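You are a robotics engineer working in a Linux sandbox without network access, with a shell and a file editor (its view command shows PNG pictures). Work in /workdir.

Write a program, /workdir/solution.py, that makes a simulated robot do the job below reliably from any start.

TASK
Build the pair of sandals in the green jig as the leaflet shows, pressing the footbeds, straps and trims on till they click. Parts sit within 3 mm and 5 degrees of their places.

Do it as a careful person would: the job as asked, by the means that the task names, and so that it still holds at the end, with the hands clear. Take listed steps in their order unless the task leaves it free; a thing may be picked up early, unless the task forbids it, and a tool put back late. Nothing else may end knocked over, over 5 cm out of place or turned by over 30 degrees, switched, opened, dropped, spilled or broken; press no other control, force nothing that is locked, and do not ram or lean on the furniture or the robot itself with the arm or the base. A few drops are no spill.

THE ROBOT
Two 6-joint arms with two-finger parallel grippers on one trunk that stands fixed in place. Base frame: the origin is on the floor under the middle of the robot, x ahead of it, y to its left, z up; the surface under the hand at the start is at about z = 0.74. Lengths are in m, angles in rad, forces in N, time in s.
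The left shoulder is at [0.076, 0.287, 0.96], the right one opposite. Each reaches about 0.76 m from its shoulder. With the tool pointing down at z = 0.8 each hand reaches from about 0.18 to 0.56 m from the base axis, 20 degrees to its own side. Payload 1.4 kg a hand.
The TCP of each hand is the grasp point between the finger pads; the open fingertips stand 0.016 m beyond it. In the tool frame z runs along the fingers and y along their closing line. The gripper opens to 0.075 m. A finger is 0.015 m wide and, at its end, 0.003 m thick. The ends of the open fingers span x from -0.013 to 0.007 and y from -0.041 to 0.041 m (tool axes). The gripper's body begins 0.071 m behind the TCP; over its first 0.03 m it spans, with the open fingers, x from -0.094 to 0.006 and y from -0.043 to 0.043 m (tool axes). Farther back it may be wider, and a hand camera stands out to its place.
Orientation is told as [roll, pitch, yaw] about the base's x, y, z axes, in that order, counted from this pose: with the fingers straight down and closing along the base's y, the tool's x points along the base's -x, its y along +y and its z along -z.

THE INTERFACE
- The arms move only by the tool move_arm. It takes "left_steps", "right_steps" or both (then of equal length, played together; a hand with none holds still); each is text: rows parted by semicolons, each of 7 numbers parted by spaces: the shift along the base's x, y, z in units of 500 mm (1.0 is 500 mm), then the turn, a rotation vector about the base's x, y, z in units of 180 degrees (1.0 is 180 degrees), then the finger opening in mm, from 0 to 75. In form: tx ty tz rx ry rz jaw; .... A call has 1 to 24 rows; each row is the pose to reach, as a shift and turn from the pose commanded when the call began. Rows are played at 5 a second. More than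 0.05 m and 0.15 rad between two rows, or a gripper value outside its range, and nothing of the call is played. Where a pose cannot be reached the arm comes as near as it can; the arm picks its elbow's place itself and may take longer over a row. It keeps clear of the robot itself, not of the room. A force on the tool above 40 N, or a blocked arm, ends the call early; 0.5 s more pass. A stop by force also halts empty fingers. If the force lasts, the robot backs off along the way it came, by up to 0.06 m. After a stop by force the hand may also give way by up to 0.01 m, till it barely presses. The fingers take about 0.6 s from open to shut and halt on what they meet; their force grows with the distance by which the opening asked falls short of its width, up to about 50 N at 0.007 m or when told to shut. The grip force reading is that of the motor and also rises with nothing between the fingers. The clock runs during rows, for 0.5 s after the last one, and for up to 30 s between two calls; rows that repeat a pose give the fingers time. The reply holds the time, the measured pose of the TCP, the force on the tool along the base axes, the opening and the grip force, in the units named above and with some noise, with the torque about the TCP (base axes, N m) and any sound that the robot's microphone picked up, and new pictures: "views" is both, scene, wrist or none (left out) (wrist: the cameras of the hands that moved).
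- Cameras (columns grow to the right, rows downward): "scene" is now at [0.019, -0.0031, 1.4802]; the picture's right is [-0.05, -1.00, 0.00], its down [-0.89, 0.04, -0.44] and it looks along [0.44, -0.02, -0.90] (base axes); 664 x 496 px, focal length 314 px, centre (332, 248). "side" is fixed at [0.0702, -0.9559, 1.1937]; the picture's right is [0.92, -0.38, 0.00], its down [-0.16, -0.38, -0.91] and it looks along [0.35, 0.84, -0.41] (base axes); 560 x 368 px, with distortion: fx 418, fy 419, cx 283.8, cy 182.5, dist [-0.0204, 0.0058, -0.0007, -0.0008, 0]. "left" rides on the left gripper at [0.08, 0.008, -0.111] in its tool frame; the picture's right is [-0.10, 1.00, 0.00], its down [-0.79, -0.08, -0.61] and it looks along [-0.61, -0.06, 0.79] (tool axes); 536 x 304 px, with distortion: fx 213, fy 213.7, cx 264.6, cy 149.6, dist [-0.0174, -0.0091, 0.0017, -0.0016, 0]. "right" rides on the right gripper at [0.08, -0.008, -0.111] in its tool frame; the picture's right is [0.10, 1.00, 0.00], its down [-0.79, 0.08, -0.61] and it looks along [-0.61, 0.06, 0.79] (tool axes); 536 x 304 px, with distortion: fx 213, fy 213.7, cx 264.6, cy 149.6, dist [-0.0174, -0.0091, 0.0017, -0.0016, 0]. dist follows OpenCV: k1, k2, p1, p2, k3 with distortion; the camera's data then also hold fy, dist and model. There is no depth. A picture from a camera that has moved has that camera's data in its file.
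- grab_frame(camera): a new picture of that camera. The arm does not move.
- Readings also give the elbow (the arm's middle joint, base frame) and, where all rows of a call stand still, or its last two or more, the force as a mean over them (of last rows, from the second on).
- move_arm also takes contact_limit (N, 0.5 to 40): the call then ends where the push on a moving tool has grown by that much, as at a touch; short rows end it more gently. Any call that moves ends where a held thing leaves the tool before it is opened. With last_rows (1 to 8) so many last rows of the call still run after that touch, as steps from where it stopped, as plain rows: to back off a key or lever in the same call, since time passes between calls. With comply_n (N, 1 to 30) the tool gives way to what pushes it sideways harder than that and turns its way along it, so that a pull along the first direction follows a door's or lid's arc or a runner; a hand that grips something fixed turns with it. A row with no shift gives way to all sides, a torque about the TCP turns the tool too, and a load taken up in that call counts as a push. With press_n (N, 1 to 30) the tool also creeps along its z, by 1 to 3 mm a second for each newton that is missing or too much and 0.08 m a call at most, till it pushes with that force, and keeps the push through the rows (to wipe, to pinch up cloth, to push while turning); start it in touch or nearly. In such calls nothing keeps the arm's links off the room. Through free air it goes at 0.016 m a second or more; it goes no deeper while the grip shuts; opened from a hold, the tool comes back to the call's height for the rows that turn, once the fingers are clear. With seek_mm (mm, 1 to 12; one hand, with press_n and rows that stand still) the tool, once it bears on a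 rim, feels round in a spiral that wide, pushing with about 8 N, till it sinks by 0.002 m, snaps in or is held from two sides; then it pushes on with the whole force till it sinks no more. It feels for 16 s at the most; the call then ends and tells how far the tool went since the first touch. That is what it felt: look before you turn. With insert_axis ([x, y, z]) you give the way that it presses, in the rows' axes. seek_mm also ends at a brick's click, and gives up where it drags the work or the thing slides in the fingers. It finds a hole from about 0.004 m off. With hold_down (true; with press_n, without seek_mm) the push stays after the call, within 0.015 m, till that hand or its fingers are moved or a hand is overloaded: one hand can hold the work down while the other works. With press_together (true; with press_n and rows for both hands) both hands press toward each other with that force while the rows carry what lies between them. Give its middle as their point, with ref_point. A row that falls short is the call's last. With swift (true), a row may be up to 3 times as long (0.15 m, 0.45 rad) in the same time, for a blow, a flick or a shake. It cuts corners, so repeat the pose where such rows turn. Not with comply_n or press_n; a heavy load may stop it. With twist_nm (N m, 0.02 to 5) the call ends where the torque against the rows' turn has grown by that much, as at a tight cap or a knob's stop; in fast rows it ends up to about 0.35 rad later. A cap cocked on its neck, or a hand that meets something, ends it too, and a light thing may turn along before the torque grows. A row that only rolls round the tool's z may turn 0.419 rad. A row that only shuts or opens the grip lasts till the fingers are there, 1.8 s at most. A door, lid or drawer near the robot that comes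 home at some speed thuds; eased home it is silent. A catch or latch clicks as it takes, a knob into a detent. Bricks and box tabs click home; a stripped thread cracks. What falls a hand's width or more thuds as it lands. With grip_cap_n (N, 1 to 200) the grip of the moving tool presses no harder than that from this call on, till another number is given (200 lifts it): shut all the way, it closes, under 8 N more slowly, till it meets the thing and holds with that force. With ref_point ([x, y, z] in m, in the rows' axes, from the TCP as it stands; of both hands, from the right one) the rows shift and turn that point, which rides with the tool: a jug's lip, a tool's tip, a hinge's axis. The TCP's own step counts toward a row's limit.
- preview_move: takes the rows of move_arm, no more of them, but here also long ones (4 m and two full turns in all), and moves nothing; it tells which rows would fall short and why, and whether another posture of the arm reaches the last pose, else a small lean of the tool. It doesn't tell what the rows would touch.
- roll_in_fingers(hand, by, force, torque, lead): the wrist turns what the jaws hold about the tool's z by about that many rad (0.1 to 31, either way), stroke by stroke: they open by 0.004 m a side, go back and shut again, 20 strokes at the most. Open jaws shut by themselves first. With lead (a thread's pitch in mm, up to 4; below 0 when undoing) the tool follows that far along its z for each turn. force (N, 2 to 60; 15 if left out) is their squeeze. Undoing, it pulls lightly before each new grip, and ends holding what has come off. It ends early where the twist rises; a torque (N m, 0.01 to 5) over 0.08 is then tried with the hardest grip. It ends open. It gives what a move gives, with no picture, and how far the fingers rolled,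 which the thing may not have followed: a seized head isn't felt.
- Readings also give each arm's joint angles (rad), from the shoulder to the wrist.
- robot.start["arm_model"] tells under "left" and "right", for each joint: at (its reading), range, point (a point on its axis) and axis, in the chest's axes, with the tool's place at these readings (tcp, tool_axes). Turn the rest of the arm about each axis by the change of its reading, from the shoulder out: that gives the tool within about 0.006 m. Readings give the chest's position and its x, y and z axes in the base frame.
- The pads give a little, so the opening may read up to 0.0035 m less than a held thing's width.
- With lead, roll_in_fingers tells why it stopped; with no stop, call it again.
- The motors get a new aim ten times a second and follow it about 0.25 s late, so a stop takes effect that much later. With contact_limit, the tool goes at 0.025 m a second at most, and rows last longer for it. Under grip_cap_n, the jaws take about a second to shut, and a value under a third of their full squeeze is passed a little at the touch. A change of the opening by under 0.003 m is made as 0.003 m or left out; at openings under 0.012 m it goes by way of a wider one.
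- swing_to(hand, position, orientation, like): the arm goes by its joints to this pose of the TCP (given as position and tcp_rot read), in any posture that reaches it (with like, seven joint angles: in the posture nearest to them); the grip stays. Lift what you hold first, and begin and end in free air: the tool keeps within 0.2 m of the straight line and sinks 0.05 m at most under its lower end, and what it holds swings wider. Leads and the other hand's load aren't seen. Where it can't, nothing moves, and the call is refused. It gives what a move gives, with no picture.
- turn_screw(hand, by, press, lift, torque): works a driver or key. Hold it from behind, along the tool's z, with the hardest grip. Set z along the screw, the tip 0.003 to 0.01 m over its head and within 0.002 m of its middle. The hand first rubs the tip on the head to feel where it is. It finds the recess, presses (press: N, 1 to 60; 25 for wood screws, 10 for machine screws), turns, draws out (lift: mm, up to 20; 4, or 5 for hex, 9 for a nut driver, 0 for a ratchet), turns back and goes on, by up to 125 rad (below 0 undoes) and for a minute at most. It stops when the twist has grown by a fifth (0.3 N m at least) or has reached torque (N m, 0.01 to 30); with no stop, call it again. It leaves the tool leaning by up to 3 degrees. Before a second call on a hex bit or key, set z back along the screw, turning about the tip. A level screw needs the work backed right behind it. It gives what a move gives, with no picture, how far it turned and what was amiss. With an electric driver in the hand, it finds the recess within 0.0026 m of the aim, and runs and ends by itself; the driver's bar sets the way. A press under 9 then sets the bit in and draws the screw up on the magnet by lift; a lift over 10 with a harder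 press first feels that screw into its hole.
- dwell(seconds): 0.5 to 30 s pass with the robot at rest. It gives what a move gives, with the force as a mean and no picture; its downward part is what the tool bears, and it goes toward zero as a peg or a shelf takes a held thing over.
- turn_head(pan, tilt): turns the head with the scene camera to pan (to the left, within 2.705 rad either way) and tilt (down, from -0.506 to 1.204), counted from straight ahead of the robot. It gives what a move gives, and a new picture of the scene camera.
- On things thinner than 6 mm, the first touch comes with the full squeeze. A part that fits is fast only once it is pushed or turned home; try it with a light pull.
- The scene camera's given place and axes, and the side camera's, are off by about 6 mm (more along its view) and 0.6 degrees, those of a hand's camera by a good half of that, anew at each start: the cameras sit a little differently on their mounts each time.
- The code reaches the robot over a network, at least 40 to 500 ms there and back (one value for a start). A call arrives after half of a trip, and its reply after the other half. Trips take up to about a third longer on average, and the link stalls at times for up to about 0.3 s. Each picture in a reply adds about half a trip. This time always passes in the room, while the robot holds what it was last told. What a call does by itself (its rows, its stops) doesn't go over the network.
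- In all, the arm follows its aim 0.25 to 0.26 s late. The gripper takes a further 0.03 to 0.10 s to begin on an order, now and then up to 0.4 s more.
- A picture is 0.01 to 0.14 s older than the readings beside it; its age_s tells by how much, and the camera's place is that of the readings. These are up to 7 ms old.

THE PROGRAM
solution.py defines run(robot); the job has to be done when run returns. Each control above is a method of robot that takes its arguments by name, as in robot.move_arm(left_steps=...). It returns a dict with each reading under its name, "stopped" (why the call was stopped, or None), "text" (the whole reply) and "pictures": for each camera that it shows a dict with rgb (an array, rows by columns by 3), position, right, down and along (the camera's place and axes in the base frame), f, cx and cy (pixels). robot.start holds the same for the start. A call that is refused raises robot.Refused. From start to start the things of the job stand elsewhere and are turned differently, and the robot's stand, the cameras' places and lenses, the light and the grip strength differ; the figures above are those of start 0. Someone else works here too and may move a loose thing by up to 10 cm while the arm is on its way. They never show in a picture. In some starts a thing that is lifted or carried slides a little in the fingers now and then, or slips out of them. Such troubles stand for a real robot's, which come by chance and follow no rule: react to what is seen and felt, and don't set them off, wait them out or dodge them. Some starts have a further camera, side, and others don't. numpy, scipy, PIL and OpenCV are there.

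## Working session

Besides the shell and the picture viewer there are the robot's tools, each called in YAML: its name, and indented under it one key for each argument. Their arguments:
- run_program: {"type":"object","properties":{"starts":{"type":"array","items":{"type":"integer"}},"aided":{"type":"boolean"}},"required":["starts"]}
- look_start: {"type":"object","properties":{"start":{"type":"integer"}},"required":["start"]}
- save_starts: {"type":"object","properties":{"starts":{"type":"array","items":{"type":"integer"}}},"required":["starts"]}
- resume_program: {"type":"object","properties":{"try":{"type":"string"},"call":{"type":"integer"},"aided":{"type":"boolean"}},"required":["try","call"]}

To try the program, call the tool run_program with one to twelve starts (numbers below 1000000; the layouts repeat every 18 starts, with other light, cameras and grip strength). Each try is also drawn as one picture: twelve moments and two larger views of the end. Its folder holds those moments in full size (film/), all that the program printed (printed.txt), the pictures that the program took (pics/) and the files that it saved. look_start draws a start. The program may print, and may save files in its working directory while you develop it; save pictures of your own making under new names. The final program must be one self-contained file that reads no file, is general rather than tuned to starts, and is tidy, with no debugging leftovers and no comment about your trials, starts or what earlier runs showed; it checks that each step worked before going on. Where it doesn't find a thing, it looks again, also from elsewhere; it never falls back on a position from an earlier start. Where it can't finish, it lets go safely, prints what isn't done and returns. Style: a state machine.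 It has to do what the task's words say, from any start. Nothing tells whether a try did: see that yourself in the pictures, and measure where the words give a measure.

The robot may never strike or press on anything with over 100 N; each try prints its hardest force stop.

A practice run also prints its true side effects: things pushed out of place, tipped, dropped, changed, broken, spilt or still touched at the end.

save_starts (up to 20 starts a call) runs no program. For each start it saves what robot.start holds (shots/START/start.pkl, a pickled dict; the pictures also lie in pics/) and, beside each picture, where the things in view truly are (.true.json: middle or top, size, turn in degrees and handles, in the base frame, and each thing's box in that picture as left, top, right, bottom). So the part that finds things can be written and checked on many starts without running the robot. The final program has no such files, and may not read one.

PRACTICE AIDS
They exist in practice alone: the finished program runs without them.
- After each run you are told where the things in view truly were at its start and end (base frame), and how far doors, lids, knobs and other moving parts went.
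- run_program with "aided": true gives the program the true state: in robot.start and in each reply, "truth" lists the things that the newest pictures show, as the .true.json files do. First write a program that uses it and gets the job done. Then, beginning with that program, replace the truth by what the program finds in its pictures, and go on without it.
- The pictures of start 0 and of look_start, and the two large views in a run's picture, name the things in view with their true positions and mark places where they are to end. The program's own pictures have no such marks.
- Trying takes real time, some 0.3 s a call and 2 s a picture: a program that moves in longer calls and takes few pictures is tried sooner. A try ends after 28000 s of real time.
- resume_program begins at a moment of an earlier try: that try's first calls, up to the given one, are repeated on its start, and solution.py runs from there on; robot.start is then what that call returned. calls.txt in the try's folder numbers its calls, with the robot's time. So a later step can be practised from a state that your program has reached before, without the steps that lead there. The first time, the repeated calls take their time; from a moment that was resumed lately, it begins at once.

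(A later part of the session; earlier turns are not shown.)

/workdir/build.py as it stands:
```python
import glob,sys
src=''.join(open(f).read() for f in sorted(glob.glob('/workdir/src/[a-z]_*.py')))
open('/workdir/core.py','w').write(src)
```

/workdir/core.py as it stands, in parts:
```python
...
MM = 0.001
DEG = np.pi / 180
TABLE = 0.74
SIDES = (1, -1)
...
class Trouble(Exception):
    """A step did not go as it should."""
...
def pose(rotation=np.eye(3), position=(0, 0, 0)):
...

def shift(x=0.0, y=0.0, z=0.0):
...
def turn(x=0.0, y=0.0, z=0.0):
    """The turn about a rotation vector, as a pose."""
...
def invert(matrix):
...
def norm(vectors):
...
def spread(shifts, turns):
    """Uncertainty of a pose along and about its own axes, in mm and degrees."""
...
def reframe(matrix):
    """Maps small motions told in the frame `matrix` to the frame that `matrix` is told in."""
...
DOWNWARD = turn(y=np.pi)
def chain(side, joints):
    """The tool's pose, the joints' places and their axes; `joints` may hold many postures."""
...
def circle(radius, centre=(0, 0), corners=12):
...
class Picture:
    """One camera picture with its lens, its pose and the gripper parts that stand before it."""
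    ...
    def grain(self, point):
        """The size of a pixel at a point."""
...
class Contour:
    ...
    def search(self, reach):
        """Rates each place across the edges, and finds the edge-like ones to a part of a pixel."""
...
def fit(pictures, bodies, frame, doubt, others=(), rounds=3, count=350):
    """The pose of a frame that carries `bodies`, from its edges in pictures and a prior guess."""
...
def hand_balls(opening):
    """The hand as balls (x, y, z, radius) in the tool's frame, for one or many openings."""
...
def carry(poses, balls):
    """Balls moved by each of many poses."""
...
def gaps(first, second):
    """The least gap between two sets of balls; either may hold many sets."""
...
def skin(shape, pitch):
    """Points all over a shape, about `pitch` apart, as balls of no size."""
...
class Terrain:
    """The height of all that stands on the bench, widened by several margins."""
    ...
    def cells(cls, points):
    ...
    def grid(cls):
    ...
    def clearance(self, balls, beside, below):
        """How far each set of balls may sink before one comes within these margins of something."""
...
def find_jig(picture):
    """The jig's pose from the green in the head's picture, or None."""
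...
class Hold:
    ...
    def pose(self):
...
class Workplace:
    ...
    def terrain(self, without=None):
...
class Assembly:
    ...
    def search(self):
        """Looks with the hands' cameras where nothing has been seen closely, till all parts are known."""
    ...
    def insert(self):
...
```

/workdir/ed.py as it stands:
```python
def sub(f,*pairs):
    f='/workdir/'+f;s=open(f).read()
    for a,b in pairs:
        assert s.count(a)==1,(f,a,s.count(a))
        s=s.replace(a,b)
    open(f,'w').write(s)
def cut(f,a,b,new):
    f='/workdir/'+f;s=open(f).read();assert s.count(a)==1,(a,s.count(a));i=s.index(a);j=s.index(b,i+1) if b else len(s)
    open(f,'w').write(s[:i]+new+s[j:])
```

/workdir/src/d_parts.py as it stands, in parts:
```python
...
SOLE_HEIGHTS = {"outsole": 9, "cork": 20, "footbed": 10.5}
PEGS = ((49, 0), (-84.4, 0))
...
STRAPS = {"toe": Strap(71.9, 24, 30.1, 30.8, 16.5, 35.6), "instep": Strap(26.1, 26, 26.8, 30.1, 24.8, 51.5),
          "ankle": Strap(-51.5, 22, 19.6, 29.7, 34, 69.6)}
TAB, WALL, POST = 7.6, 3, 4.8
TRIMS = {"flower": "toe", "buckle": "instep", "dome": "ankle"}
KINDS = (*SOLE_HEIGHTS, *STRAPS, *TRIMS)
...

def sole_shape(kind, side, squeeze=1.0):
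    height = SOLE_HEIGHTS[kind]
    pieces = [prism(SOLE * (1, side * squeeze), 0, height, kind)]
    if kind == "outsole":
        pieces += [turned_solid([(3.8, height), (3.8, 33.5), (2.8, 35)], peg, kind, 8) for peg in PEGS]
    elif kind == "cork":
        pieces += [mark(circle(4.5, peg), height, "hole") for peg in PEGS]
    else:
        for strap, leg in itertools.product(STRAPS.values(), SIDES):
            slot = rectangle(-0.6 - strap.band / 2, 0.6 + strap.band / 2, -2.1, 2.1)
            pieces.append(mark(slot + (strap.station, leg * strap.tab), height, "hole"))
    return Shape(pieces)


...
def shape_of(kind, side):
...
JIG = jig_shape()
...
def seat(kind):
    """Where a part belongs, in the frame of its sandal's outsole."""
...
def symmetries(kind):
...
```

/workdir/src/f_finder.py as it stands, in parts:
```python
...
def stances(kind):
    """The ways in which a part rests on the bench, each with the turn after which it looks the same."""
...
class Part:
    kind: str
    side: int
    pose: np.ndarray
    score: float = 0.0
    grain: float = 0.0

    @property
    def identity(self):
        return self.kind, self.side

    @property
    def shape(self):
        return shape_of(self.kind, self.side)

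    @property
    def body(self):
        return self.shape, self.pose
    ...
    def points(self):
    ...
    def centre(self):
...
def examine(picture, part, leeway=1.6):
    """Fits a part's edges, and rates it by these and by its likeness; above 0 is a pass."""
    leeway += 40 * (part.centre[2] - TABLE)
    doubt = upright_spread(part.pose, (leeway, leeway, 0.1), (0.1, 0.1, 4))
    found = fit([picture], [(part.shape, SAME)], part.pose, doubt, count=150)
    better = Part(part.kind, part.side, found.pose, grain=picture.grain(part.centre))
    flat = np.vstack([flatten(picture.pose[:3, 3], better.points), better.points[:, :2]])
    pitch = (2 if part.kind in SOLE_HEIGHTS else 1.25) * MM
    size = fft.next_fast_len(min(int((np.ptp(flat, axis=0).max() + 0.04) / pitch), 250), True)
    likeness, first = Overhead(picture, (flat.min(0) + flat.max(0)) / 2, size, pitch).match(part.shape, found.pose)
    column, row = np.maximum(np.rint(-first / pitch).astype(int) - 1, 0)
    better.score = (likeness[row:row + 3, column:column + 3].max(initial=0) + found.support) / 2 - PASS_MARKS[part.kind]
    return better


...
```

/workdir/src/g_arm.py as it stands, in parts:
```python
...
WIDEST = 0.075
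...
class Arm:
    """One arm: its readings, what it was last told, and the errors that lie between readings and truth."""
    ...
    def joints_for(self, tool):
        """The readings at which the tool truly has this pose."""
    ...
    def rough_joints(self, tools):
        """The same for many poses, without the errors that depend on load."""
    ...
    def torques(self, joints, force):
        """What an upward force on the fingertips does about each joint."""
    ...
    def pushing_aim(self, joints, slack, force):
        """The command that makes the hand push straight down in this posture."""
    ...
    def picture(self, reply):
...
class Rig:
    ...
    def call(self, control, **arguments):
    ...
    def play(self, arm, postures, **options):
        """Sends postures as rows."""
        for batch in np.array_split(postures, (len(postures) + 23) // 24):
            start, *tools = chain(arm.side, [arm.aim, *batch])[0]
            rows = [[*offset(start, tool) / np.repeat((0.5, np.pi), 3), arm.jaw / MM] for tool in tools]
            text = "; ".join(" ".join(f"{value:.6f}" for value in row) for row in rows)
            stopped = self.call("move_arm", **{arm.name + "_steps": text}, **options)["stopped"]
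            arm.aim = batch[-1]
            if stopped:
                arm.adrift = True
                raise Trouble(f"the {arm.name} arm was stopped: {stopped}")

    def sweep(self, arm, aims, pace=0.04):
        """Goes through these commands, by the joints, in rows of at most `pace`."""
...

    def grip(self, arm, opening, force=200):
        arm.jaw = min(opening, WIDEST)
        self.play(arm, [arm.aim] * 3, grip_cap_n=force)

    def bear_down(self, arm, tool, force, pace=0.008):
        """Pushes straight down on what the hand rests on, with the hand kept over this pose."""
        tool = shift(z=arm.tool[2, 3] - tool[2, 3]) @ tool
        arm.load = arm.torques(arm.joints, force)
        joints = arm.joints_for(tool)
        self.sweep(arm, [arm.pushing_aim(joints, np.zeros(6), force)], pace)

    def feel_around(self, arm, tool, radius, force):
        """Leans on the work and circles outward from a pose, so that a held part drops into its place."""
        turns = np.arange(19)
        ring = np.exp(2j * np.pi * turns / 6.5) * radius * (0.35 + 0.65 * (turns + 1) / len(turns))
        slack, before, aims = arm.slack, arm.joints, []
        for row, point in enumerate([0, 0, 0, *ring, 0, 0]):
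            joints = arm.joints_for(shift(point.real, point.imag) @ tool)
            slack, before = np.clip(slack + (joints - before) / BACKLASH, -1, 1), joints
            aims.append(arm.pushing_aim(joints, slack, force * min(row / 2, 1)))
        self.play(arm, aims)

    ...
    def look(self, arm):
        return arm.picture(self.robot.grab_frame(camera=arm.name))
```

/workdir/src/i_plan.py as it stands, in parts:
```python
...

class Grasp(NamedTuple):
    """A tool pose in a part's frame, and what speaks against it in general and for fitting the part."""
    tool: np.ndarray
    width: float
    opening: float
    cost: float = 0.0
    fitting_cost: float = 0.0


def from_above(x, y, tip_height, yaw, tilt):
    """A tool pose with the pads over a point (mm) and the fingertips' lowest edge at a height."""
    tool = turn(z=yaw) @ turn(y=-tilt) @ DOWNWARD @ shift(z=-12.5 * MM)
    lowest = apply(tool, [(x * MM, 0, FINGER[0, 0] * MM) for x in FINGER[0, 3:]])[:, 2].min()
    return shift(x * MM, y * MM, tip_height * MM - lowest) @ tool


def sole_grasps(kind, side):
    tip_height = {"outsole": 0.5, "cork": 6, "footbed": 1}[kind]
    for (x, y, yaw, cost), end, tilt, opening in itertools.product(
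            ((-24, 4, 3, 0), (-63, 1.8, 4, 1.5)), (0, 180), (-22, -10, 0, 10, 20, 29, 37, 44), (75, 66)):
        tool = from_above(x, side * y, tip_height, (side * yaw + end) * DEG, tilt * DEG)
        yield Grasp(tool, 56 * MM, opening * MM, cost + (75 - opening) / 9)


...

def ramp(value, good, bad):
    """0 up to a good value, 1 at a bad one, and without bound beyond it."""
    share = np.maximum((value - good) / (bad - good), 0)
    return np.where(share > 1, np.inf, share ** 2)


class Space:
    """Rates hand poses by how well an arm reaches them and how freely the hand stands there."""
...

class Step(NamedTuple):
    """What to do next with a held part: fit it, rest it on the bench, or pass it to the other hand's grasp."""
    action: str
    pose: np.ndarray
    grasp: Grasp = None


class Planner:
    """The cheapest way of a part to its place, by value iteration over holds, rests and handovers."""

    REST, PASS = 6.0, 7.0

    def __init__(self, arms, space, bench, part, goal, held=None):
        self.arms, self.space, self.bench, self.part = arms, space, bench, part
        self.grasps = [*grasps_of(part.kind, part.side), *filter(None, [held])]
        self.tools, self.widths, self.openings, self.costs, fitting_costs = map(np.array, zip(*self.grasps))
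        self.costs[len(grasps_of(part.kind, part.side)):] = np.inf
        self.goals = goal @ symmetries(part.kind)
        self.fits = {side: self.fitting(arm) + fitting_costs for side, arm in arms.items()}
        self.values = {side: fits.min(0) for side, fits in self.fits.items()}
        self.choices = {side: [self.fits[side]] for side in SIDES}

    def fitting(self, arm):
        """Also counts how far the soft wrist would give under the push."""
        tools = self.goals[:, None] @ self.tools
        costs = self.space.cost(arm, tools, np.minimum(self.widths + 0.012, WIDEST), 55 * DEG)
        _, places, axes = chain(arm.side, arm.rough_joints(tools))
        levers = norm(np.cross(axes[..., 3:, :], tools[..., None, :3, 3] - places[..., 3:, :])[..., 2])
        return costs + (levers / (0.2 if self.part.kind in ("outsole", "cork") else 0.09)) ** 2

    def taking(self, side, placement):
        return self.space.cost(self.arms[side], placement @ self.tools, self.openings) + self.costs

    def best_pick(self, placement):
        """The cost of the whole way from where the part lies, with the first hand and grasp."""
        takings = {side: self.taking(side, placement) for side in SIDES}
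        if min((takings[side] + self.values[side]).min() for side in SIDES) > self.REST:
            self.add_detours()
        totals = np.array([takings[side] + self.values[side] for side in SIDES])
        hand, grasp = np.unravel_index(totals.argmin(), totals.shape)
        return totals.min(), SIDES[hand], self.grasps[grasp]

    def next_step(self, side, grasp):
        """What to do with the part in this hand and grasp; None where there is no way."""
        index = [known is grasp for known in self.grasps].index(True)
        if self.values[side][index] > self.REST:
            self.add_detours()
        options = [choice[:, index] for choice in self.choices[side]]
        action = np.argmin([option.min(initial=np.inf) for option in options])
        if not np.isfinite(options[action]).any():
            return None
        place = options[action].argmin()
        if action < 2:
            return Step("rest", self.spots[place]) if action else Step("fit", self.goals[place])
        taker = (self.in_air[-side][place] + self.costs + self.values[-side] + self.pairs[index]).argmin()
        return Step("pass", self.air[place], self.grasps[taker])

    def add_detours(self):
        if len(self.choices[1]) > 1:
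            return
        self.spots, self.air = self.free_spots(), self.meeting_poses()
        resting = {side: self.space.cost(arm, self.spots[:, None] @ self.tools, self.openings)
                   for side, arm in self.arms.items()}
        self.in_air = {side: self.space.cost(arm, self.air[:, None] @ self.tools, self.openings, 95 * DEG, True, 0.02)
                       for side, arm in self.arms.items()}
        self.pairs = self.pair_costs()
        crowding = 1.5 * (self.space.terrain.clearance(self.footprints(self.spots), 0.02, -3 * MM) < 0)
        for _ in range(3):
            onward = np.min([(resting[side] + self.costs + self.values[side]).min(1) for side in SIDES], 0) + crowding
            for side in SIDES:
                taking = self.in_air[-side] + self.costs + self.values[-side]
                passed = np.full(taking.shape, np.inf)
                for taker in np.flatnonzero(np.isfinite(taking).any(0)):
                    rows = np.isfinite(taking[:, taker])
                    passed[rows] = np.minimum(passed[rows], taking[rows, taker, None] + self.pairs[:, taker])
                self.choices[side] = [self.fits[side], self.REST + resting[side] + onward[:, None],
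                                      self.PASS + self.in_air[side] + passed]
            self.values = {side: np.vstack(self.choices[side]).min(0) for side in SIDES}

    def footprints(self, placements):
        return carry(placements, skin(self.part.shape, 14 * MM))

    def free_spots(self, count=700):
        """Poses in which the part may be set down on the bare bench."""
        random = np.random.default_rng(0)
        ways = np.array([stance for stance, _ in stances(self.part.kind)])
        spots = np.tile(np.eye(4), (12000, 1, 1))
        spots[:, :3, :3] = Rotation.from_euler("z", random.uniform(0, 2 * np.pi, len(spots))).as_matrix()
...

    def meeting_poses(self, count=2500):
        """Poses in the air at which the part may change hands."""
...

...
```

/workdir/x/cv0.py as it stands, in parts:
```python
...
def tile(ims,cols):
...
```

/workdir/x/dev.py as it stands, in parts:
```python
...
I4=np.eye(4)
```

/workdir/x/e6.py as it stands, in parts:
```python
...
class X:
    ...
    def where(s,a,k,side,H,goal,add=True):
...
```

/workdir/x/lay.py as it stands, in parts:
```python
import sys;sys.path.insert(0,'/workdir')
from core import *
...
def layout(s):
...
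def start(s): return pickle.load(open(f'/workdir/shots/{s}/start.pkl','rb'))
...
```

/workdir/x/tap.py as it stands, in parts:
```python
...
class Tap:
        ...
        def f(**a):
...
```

```bash
cd /workdir && cp -r src v/src_023 && cat > /tmp/e1.py <<'E'
import sys;sys.path.insert(0,'/workdir')
from ed import *
# ---- parts
sub('src/d_parts.py',('def sole_shape(kind, side, squeeze=1.0):','def sole_shape(kind, side):'),('SOLE * (1, side * squeeze)','SOLE * (1, side)'))
# ---- finder
sub('src/f_finder.py',('''    grain: float = 0.0

    @property
    def identity''','''    grain: float = 0.0
    support: float = 0.0

    @property
    def identity'''),
('better = Part(part.kind, part.side, found.pose, grain=picture.grain(part.centre))','better = Part(part.kind, part.side, found.pose, grain=picture.grain(part.centre), support=found.support)'))
# ---- arm
sub('src/g_arm.py',('''            stopped = self.call("move_arm", **{arm.name + "_steps": text}, **options)["stopped"]
            arm.aim = batch[-1]
            if stopped:
                arm.adrift = True
                raise Trouble(f"the {arm.name} arm was stopped: {stopped}")
''','''            reply = self.call("move_arm", **{arm.name + "_steps": text}, **options)
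            arm.aim = batch[-1]
            if reply["stopped"] or "commanded pose" in reply["text"]:
                arm.adrift = True
                raise Trouble(f"the {arm.name} arm was stopped: {reply['stopped'] or 'it is held back'}")
'''),
('''    def grip(self, arm, opening, force=200):
        arm.jaw = min(opening, WIDEST)
        self.play(arm, [arm.aim] * 3, grip_cap_n=force)
''','''    def grip(self, arm, opening, **options):
        arm.jaw = min(opening, WIDEST)
        self.play(arm, [arm.aim] * 3, **options)
'''),
('''        return arm.picture(self.robot.grab_frame(camera=arm.name))''','''        reply = self.robot.grab_frame(camera=arm.name)
        self.snaps += reply["text"].count("snap")
        return arm.picture(reply)'''))
cut('src/g_arm.py','    def bear_down(','    def feel_around','''    def bear_down(self, arm, tool, *forces):
        """Pushes straight down with each force in turn on what the hand rests on, keeping the hand over this pose."""
        tool, aims = shift(z=arm.tool[2, 3] - tool[2, 3]) @ tool, []
        for force in forces:
            arm.load = arm.torques(arm.joints, force)
            aims.append(arm.pushing_aim(arm.joints_for(tool), np.zeros(6), force))
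        self.sweep(arm, aims, 0.016)

''')
# ---- plan
cut('src/i_plan.py','class Grasp(NamedTuple):','def from_above','''class Grasp(NamedTuple):
    """A tool pose in a part's frame, and what speaks against it in general and for fitting the part."""
    tool: np.ndarray
    width: float
    opening: float
    cost: float = 0.0
    fitting_cost: float = 0.0

    @property
    def loosened(self):
        return min(self.opening, self.width + 0.014)


''')
cut('src/i_plan.py','def sole_grasps','def ramp','''TILTS = np.radians([-22, -10, 0, 10, 20, 29, 37, 44])


def peg_grasps():
    """The rubber outsole is taken by its front peg, so that it keeps its shape."""
    for yaw, tilt in itertools.product(np.radians(range(0, 360, 20)), TILTS):
        yield Grasp(from_above(*PEGS[0], 14, yaw, tilt), 7.6 * MM, 28 * MM)


def sole_grasps(kind, side):
    for (x, y, yaw, cost), end, tilt, opening in itertools.product(
            ((-24, 4, 3, 0), (-63, 1.8, 4, 1.5)), (0, 180), TILTS, (75, 66)):
        tool = from_above(x, side * y, 6 if kind == "cork" else 1, (side * yaw + end) * DEG, tilt)
        yield Grasp(tool, 56 * MM, opening * MM, cost + (75 - opening) / 9)


def strap_grasps(kind):
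    """Across both legs, of which only those from above can fit the strap, and pinches on the arch's wall."""
    _, band, _, wide, shoulder, crown = STRAPS[kind]
    width = (2 * wide + WALL) * MM
    for tilt in range(-135, 136, 9):
        if -30 < tilt < 50:
            yield Grasp(from_above(0, 0, max(shoulder - 7, 12.5), 0, tilt * DEG), width, WIDEST)
        else:
            tool = shift(z=max(shoulder, 19) * MM) @ turn(y=-tilt * DEG) @ DOWNWARD @ shift(2 * MM, 0, -9 * MM)
            yield Grasp(tool, width, WIDEST, 0, np.inf)
    for angle, end, tilt in itertools.product(np.radians([45, 90, 135]), (0, np.pi), (-15, 0, 15, 30, 42)):
        y = np.cos(angle) * (wide - 7.6) + np.sign(np.round(np.cos(angle), 3)) * 7.6
        z = shoulder + np.sin(angle) * (crown - shoulder)
        normal = np.arctan2(np.sin(angle) * (wide - 7.6), np.cos(angle) * (crown - shoulder))
        tool = turn(y=-np.pi / 2) @ from_above(z, y, band / 2 - 8, normal + end, tilt * DEG)
        yield Grasp(tool, WALL * MM, 17 * MM, 0.6 * abs(np.cos(angle)), np.inf)


def trim_grasps(kind):
    sides = {"flower": [(30, 26)], "buckle": [(0, 33.6), (90, 28.6)], "dome": [(0, 15.6)]}[kind]
    for (yaw, width), tilt in itertools.product(sides, (-38 * DEG, -30 * DEG, *TILTS)):
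        yield Grasp(from_above(0, 0, 2, yaw * DEG, tilt), width * MM, (width + 16) * MM)


@functools.cache
def grasps_of(kind, side):
    grasps = (peg_grasps() if kind == "outsole" else sole_grasps(kind, side) if kind in SOLE_HEIGHTS
              else strap_grasps(kind) if kind in STRAPS else trim_grasps(kind))
    body = skin(shape_of(kind, side), 2.5 * MM)
    return [grasp._replace(tool=symmetry @ grasp.tool) for grasp in grasps
            if gaps(carry(grasp.tool, hand_balls(grasp.opening)), body) > 1.5 * MM for symmetry in symmetries(kind)]


def touches_of(kind, side):
    """The nearly shut fingertips on the middle of a part's top; on a strap they straddle its post."""
    top = shape_of(kind, side).points[:, 2].max() / MM - (POST if kind in STRAPS else 0)
    return [Grasp(from_above(0, 0, top, yaw, tilt), 0, (9 if kind in STRAPS else 5) * MM)
            for yaw, tilt in itertools.product(np.radians(range(0, 360, 20)), (*TILTS, 50 * DEG))]


''')
cut('src/i_plan.py','class Planner:','    def add_detours','''class Planner:
    """The cheapest way of a part to its place, by value iteration over holds, rests and handovers."""

    REST, PASS = 6.0, 7.0

    def __init__(self, arms, space, bench, part, goal, grasps):
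        self.arms, self.space, self.bench, self.part, self.grasps = arms, space, bench, part, grasps
        self.tools, _, self.openings, self.costs, fitting_costs = map(np.array, zip(*grasps))
        self.goals = goal @ symmetries(part.kind)
        self.fits = {side: self.fitting(arm) + fitting_costs for side, arm in arms.items()}
        self.values = {side: fits.min(0) for side, fits in self.fits.items()}
        self.choices = {side: [self.fits[side]] for side in SIDES}

    def fitting(self, arm):
        """Also counts how far the soft wrist would give under the push."""
        tools = self.goals[:, None] @ self.tools
        costs = self.space.cost(arm, tools, [grasp.loosened for grasp in self.grasps], 55 * DEG)
        _, places, axes = chain(arm.side, arm.rough_joints(tools))
        levers = norm(np.cross(axes[..., 3:, :], tools[..., None, :3, 3] - places[..., 3:, :])[..., 2])
        return costs + (levers / (0.2 if self.part.kind in ("outsole", "cork") else 0.09)) ** 2

    def takings(self, placements, space=None):
        """The cost of each hand's each grasp, for one or many poses of the part."""
        return np.array([(space or self.space).cost(self.arms[side], placements[..., None, :, :] @ self.tools, self.openings)
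                         for side in SIDES]) + self.costs

    def cheapest(self, totals):
        hand, grasp = np.unravel_index(totals.argmin(), totals.shape)
        return Pick(self.arms[SIDES[hand]], self.grasps[grasp]) if np.isfinite(totals.min()) else None

    def best_pick(self):
        """The first hand and grasp of the best way from where the part lies; None where there is no way."""
        takings = self.takings(self.part.pose)
        if (takings + [self.values[side] for side in SIDES]).min() > self.REST:
            self.add_detours()
        return self.cheapest(takings + [self.values[side] for side in SIDES])

    def early_pick(self, present):
        """The same for a part that is to be taken in the present space, and only moved to a better spot."""
        takings = self.takings(self.part.pose, present)
        if np.isfinite(takings).any():
            self.add_detours()
            return self.cheapest(takings + [self.choices[side][1].min(0, initial=np.inf) for side in SIDES])

    def best_push(self):
        return self.cheapest(np.array([self.fits[side][0] for side in SIDES]))

    def best_drag(self):
        """A hand, its touch and a slide along the bench after which the part can be taken."""
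        self.add_detours()
        slides = np.array([shift(*end) for length in (0.05, 0.09) for end in circle(length, corners=16)])
        toucher = copy.copy(self)
        toucher.grasps = touches_of(self.part.kind, self.part.side)
        toucher.tools, _, toucher.openings, toucher.costs, _ = map(np.array, zip(*toucher.grasps))
        ends = slides @ self.part.pose
        onward = (self.takings(ends) + [self.values[side][None] for side in SIDES]).min((0, 2))
        for share in (0.3, 0.6, 1):
            onward[~self.bare(self.part.pose + share * (ends - self.part.pose), 4 * MM)] = np.inf
        totals = toucher.takings(self.part.pose)[:, None] + toucher.takings(ends) + 2 * onward[:, None]
        best = totals.min((0, 2)).argmin()
        return toucher.cheapest(totals[:, best]), slides[best]

    def next_step(self, side, only_rest=False):
        """What to do with the part that this hand holds in the last of the grasps; None where there is no way."""
        if only_rest or self.values[side][-1] > self.REST:
            self.add_detours()
        options = [choice[:, -1] for choice in self.choices[side]]
        action = 1 if only_rest else np.argmin([option.min(initial=np.inf) for option in options])
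        if not np.isfinite(options[action]).any():
            return None
        place = options[action].argmin()
        if action < 2:
            return Step("rest", self.spots[place]) if action else Step("fit", self.goals[place])
        taker = (self.in_air[-side][place] + self.costs + self.values[-side] + self.pairs[-1]).argmin()
        return Step("pass", self.air[place], self.grasps[taker])

    def last_resort(self, arm, placement):
        """A tool pose that has the held part, tilted as it is, just over a bare spot."""
        balls = np.vstack([self.footprints(placement), carry(placement @ self.tools[-1], hand_balls(self.openings[-1]))])
        way = shift(*-placement[:2, 3], 3 * MM - (balls[:, 2] - balls[:, 3]).min()) @ placement
        tools = self.free_spots([way], 0.025) @ self.tools[-1]
        costs = self.space.cost(arm, tools, self.openings[-1], 120 * DEG) + 3 * norm(tools[:, :3, 3] - arm.tool[:3, 3])
        return tools[costs.argmin()] if np.isfinite(costs).any() else None

''')
sub('src/i_plan.py',('self.spots, self.air = self.free_spots(), self.meeting_poses()','self.spots, self.air = self.free_spots([stance for stance, _ in stances(self.part.kind)]), self.meeting_poses()'),
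('''class Step(NamedTuple):''','''class Pick(NamedTuple):
    arm: Arm
    grasp: Grasp


class Step(NamedTuple):'''))
cut('src/i_plan.py','    def free_spots','    def meeting_poses','''    def bare(self, placements, margin):
        """Whether the part would lie on the bench there, clear of all else."""
        balls = self.footprints(placements)
        return (self.space.terrain.clearance(balls, margin, -3 * MM) > 0) & self.bench.inner[Terrain.cells(balls)].all(1)

    def free_spots(self, ways, margin=9 * MM, count=700):
        """Poses in which the part may be set down in one of these ways."""
        random = np.random.default_rng(0)
        spots = np.tile(np.eye(4), (12000, 1, 1))
        spots[:, :3, :3] = Rotation.from_euler("z", random.uniform(0, 2 * np.pi, len(spots))).as_matrix()
        spots[:, :3, 3] = random.uniform((0.2, -0.55, TABLE), (0.62, 0.55, TABLE), (len(spots), 3))
        spots = spots @ np.array(ways)[random.integers(len(ways), size=len(spots))]
        return spots[self.bare(spots, margin)][:count]

''')
E
python3 /tmp/e1.py && python3 build.py && cat > x/q1.py <<'E'
from lay import *
import sys
class FakeBench: pass
def world(s):
    st=start(s);P=Picture(st['pictures']['scene']);f=fit([P],[(p.shape,p.pose) for p in layout(s)],I4,reframe(P.pose)@spread((6,6,10),.6),count=900);P.pose=invert(f.pose)@P.pose;J=find_jig(P);B=FakeBench()
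    G=Terrain.grid();x,y=G[...,0]-J[0,3],G[...,1]-J[1,3]
    B.ground=(TABLE+np.where(abs(y)<.21,np.clip((x-.17)/np.tan(15*DEG),0,.26),0)).astype(np.float32)
    B.inner=((x>-.25)&(abs(y)<.62)&(x<.35)&(G[...,0]>.2)).astype(np.uint8)
    arms={sd:Arm(sd,st) for sd in SIDES}
    return J,B,arms,layout(s)
tilt=lambda T:np.degrees(np.arccos(np.clip(-T[2,2],-1,1)))
def plan_all(s,hook=None):
    J,B,arms,parts=world(s);placed=[(JIG,J)];out=[]
    done=[(JIG,J)]+[(shape_of(k,sd),J@shift(y=sd*.0581)@seat(k)) for k in KINDS[:6] for sd in SIDES]
    def planner(p,sp,side,held=None): return Planner(arms,sp,B,p,J@shift(y=side*.0581)@seat(p.kind),grasps_of(p.kind,p.side)+([held._replace(cost=np.inf)] if held else []))
    def stage():
        for p in [p for p in parts if p.kind in TRIMS]:
            side=1 if p.centre[1]>J[1,3] else -1
            if np.isfinite(planner(p,Space(Terrain(B.ground,done)),side).takings(p.pose).min()): continue
            rest=[q.body for q in parts if q is not p];sp=Space(Terrain(B.ground,done+rest))
            k=planner(p,sp,side).early_pick(Space(Terrain(B.ground,placed+rest)))
            if k:
                st=planner(p,sp,side,k.grasp).next_step(k.arm.side,True)
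                out.append('STAGE inf %s %s->%s %s%d'%(p.kind,(p.pose[:2,3]*1000).round(),(st.pose[:2,3]*1000).round(),k.arm.name[0],tilt(p.pose@k.grasp.tool)));p.pose=st.pose
    for kind in KINDS:
        free=[1,-1]
        if kind in KINDS[:6]: stage()
        for p in sorted([p for p in parts if p.kind==kind],key=lambda p:-abs(p.centre[1])):
            side=p.side if kind in SOLE_HEIGHTS else (1 if p.centre[1]>J[1,3] else -1) if len(free)==2 else free[0]
            free.remove(side);parts.remove(p);goal=J@shift(y=side*.0581)@seat(kind)
            sp=Space(Terrain(B.ground,placed+[(q.shape,q.pose) for q in parts]));t=time.time()
            pl=planner(p,sp,side);txt='';total=None
            for hop in range(4):
                k=pl.best_pick();T=p.pose;c=(pl.takings(T)+[pl.values[h] for h in SIDES]).min();total=total or c
                if not k:
                    txt+='FAIL%s'%(T[:2,3]*1000).round()
                    if kind in SOLE_HEIGHTS:
                        k,sl=pl.best_drag()
                        if k: txt+='drag%s t%d '%((sl[:2,3]*1000).round(),tilt(T@k.grasp.tool));p.pose=sl@T;continue
                    break
                h,g=k.arm.side,k.grasp;txt+='%s%d'%('LR'[h<0],tilt(T@g.tool))
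                while True:
                    st=planner(p,sp,side,g).next_step(h);txt+=' %s%d'%(st.action[0],tilt(st.pose@g.tool))
                    if st.action!='pass': break
                    h,g=-h,st.grasp;txt+='/%d'%tilt(st.pose@g.tool)
                if st.action=='fit': break
                p.pose=st.pose;txt+=' '
            out.append('%s:%s(%.0f)'%(kind[:2],txt,total));placed.append((p.shape,goal))
        for side in free: placed.append((shape_of(kind,side),J@shift(y=side*.0581)@seat(kind)))
    return J,out
if __name__=='__main__':
    import re
    for s in map(int,sys.argv[1:]):
        t=time.time();J,out=plan_all(s)
        print(s,(J[:2,3]*1000).round(),'%.0fs'%(time.time()-t),' | '.join(x for x in out if 'inf' in x or int(re.search(r'\((\d+)\)',x)[1])>(12 if x[:2] in('to','in','an') else 5)),flush=True)
E
cat > x/qa.sh <<'E'
cd /workdir; python3 build.py; cd x; export OMP_NUM_THREADS=1 OPENBLAS_NUM_THREADS=1; python3 q1.py 0 1 2 3 4 5 6 7 8 > /tmp/qa.txt 2>&1 & python3 q1.py 9 10 11 12 13 14 15 16 17 > /tmp/qb.txt 2>&1; wait; cat /tmp/qa.txt /tmp/qb.txt
E
time bash x/qa.sh
```

```text
0 [450. -30.] 17s STAGE inf buckle [ 293. -115.]->[ 296. -416.] r0 | an:L8 r8 L14 p36/45 f8(14)
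1 [501.  20.] 11s to:L0 p38/45 r8 L27 f27(15)
2 [450.  20.] 13s 
3 [450.  20.] 12s 
4 [550.  70.] 19s ou:R0 r0 R37 f37(8) | co:L44 r44 L29 f29(11) | co:R19 r19 L44 f44(9) | an:L42 r42 R14 p45/36 f8(16) | fl:R44 f44(6)
5 [451.  70.] 19s co:L29 r29 L10 f10(7) | fo:L29 r29 L10 f10(7) | to:L0 r0 R0 p44/27 f18(14)
6 [450. -30.] 12s 
7 [500. -80.] 12s to:R0 r0 L0 p38/36 f18(15)
8 [451.  20.] 10s 
9 [401. -80.] 16s in:L8 r8 L0 p38/45 f8(14) | an:L18 r17 L14 p36/45 f8(14)
10 [400.  70.] 16s STAGE inf flower [245.  -5.]->[ 486. -466.] r0 | STAGE inf buckle [251. 210.]->[321. 467.] l10 | in:L26 r26 R0 p44/36 f8(15) | fl:R0 r0 L9 f10(6) | bu:L37 f37(10)
11 [551. -30.] 18s co:L29 r29 L37 f37(10) | fo:FAIL[627. 485.]drag[-64. -64.] t37 L20 f19(inf) | to:L0 r0 R14 p68/65 f45(18) | in:R0 p44/36 r8 R27 f27(15) | fl:L44 f44(6)
12 [350. -30.] 21s co:R0 r0 R0 f0(6) | co:L0 r0 L9 f10(6) | fo:R0 r0 R9 f10(6) | fl:L29 f29(7) | bu:FAIL[ 193. -149.](inf) | bu:FAIL[180.  12.](inf)
13 [500.  20.] 11s 
Traceback (most recent call last):
  File "/workdir/x/q1.py", line 54, in <module>
    t=time.time();J,out=plan_all(s)
                        ~~~~~~~~^^^
  File "/workdir/x/q1.py", line 13, in plan_all
    J,B,arms,parts=world(s);placed=[(JIG,J)];out=[]
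                   ~~~~~^^^
  File "/workdir/x/q1.py", line 6, in world
    G=Terrain.grid();x,y=G[...,0]-J[0,3],G[...,1]-J[1,3]
                                  ~^^^^^
TypeError: 'NoneType' object is not subscriptable
real	2m4.744s
user	3m21.895s
sys	0m5.416s
```

```bash
cd /workdir && cat > /tmp/e2.py <<'E'
import sys;sys.path.insert(0,'/workdir')
from ed import *
cut('src/i_plan.py','def trim_grasps','@functools.cache','''def trim_grasps(kind):
    sides = {"flower": [(30, 26, 0)], "dome": [(0, 15.6, 0)],
             "buckle": [(0, 33.6, 0), (90, 28.6, 0), (36, 38.2, 2), (-36, 38.2, 2)]}[kind]
    for (yaw, width, cost), tilt in itertools.product(sides, (-45 * DEG, -38 * DEG, -30 * DEG, *TILTS)):
        yield Grasp(from_above(0, 0, 2, yaw * DEG, tilt), width * MM, (width + 16) * MM, cost)


''')
sub('x/q1.py',('J=find_jig(P);B=FakeBench()','''J=find_jig(P);B=FakeBench()
    if J is None: J=max((fit([P],[(JIG,I4)],shift(x,y,.748),spread((3,3,.01),(.01,.01,1))) for x in(.35,.4,.45,.5,.55) for y in(-.08,-.03,.02,.07)),key=lambda f:f.support*f.length).pose'''))
E
python3 /tmp/e2.py && python3 build.py && cd x && export OMP_NUM_THREADS=1 && (python3 q1.py 12 10 0 & python3 q1.py 14 15 16 17; wait)
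```

```text
14 [401. -80.] 20s STAGE inf buckle [ 241. -122.]->[ 296. -416.] r10 | co:L29 r29 L29 f28(8) | in:L8 r8 L0 p38/45 f8(14)
12 [350. -30.] 22s STAGE inf buckle [ 193. -149.]->[ 340. -439.] r21 | STAGE inf buckle [180.  12.]->[321. 467.] l29 | co:R0 r0 R0 f0(6) | co:L0 r0 L9 f10(6) | fo:R0 r0 R9 f10(6) | fl:L29 f29(7)
15 [450.  20.] 12s 
10 [400.  70.] 15s STAGE inf flower [245.  -5.]->[ 486. -466.] r0 | in:L26 r26 R0 p44/36 f8(15) | fl:R0 r0 L9 f10(6) | bu:R29 r29 L10 f10(9)
16 [400. -30.] 14s fo:L0 r0 L9 f10(6) | bu:L10 f10(6)
0 [450. -30.] 15s STAGE inf buckle [ 293. -115.]->[ 296. -416.] r0 | an:L8 r8 L14 p36/45 f8(14)
17 [400.  70.] 12s 
```

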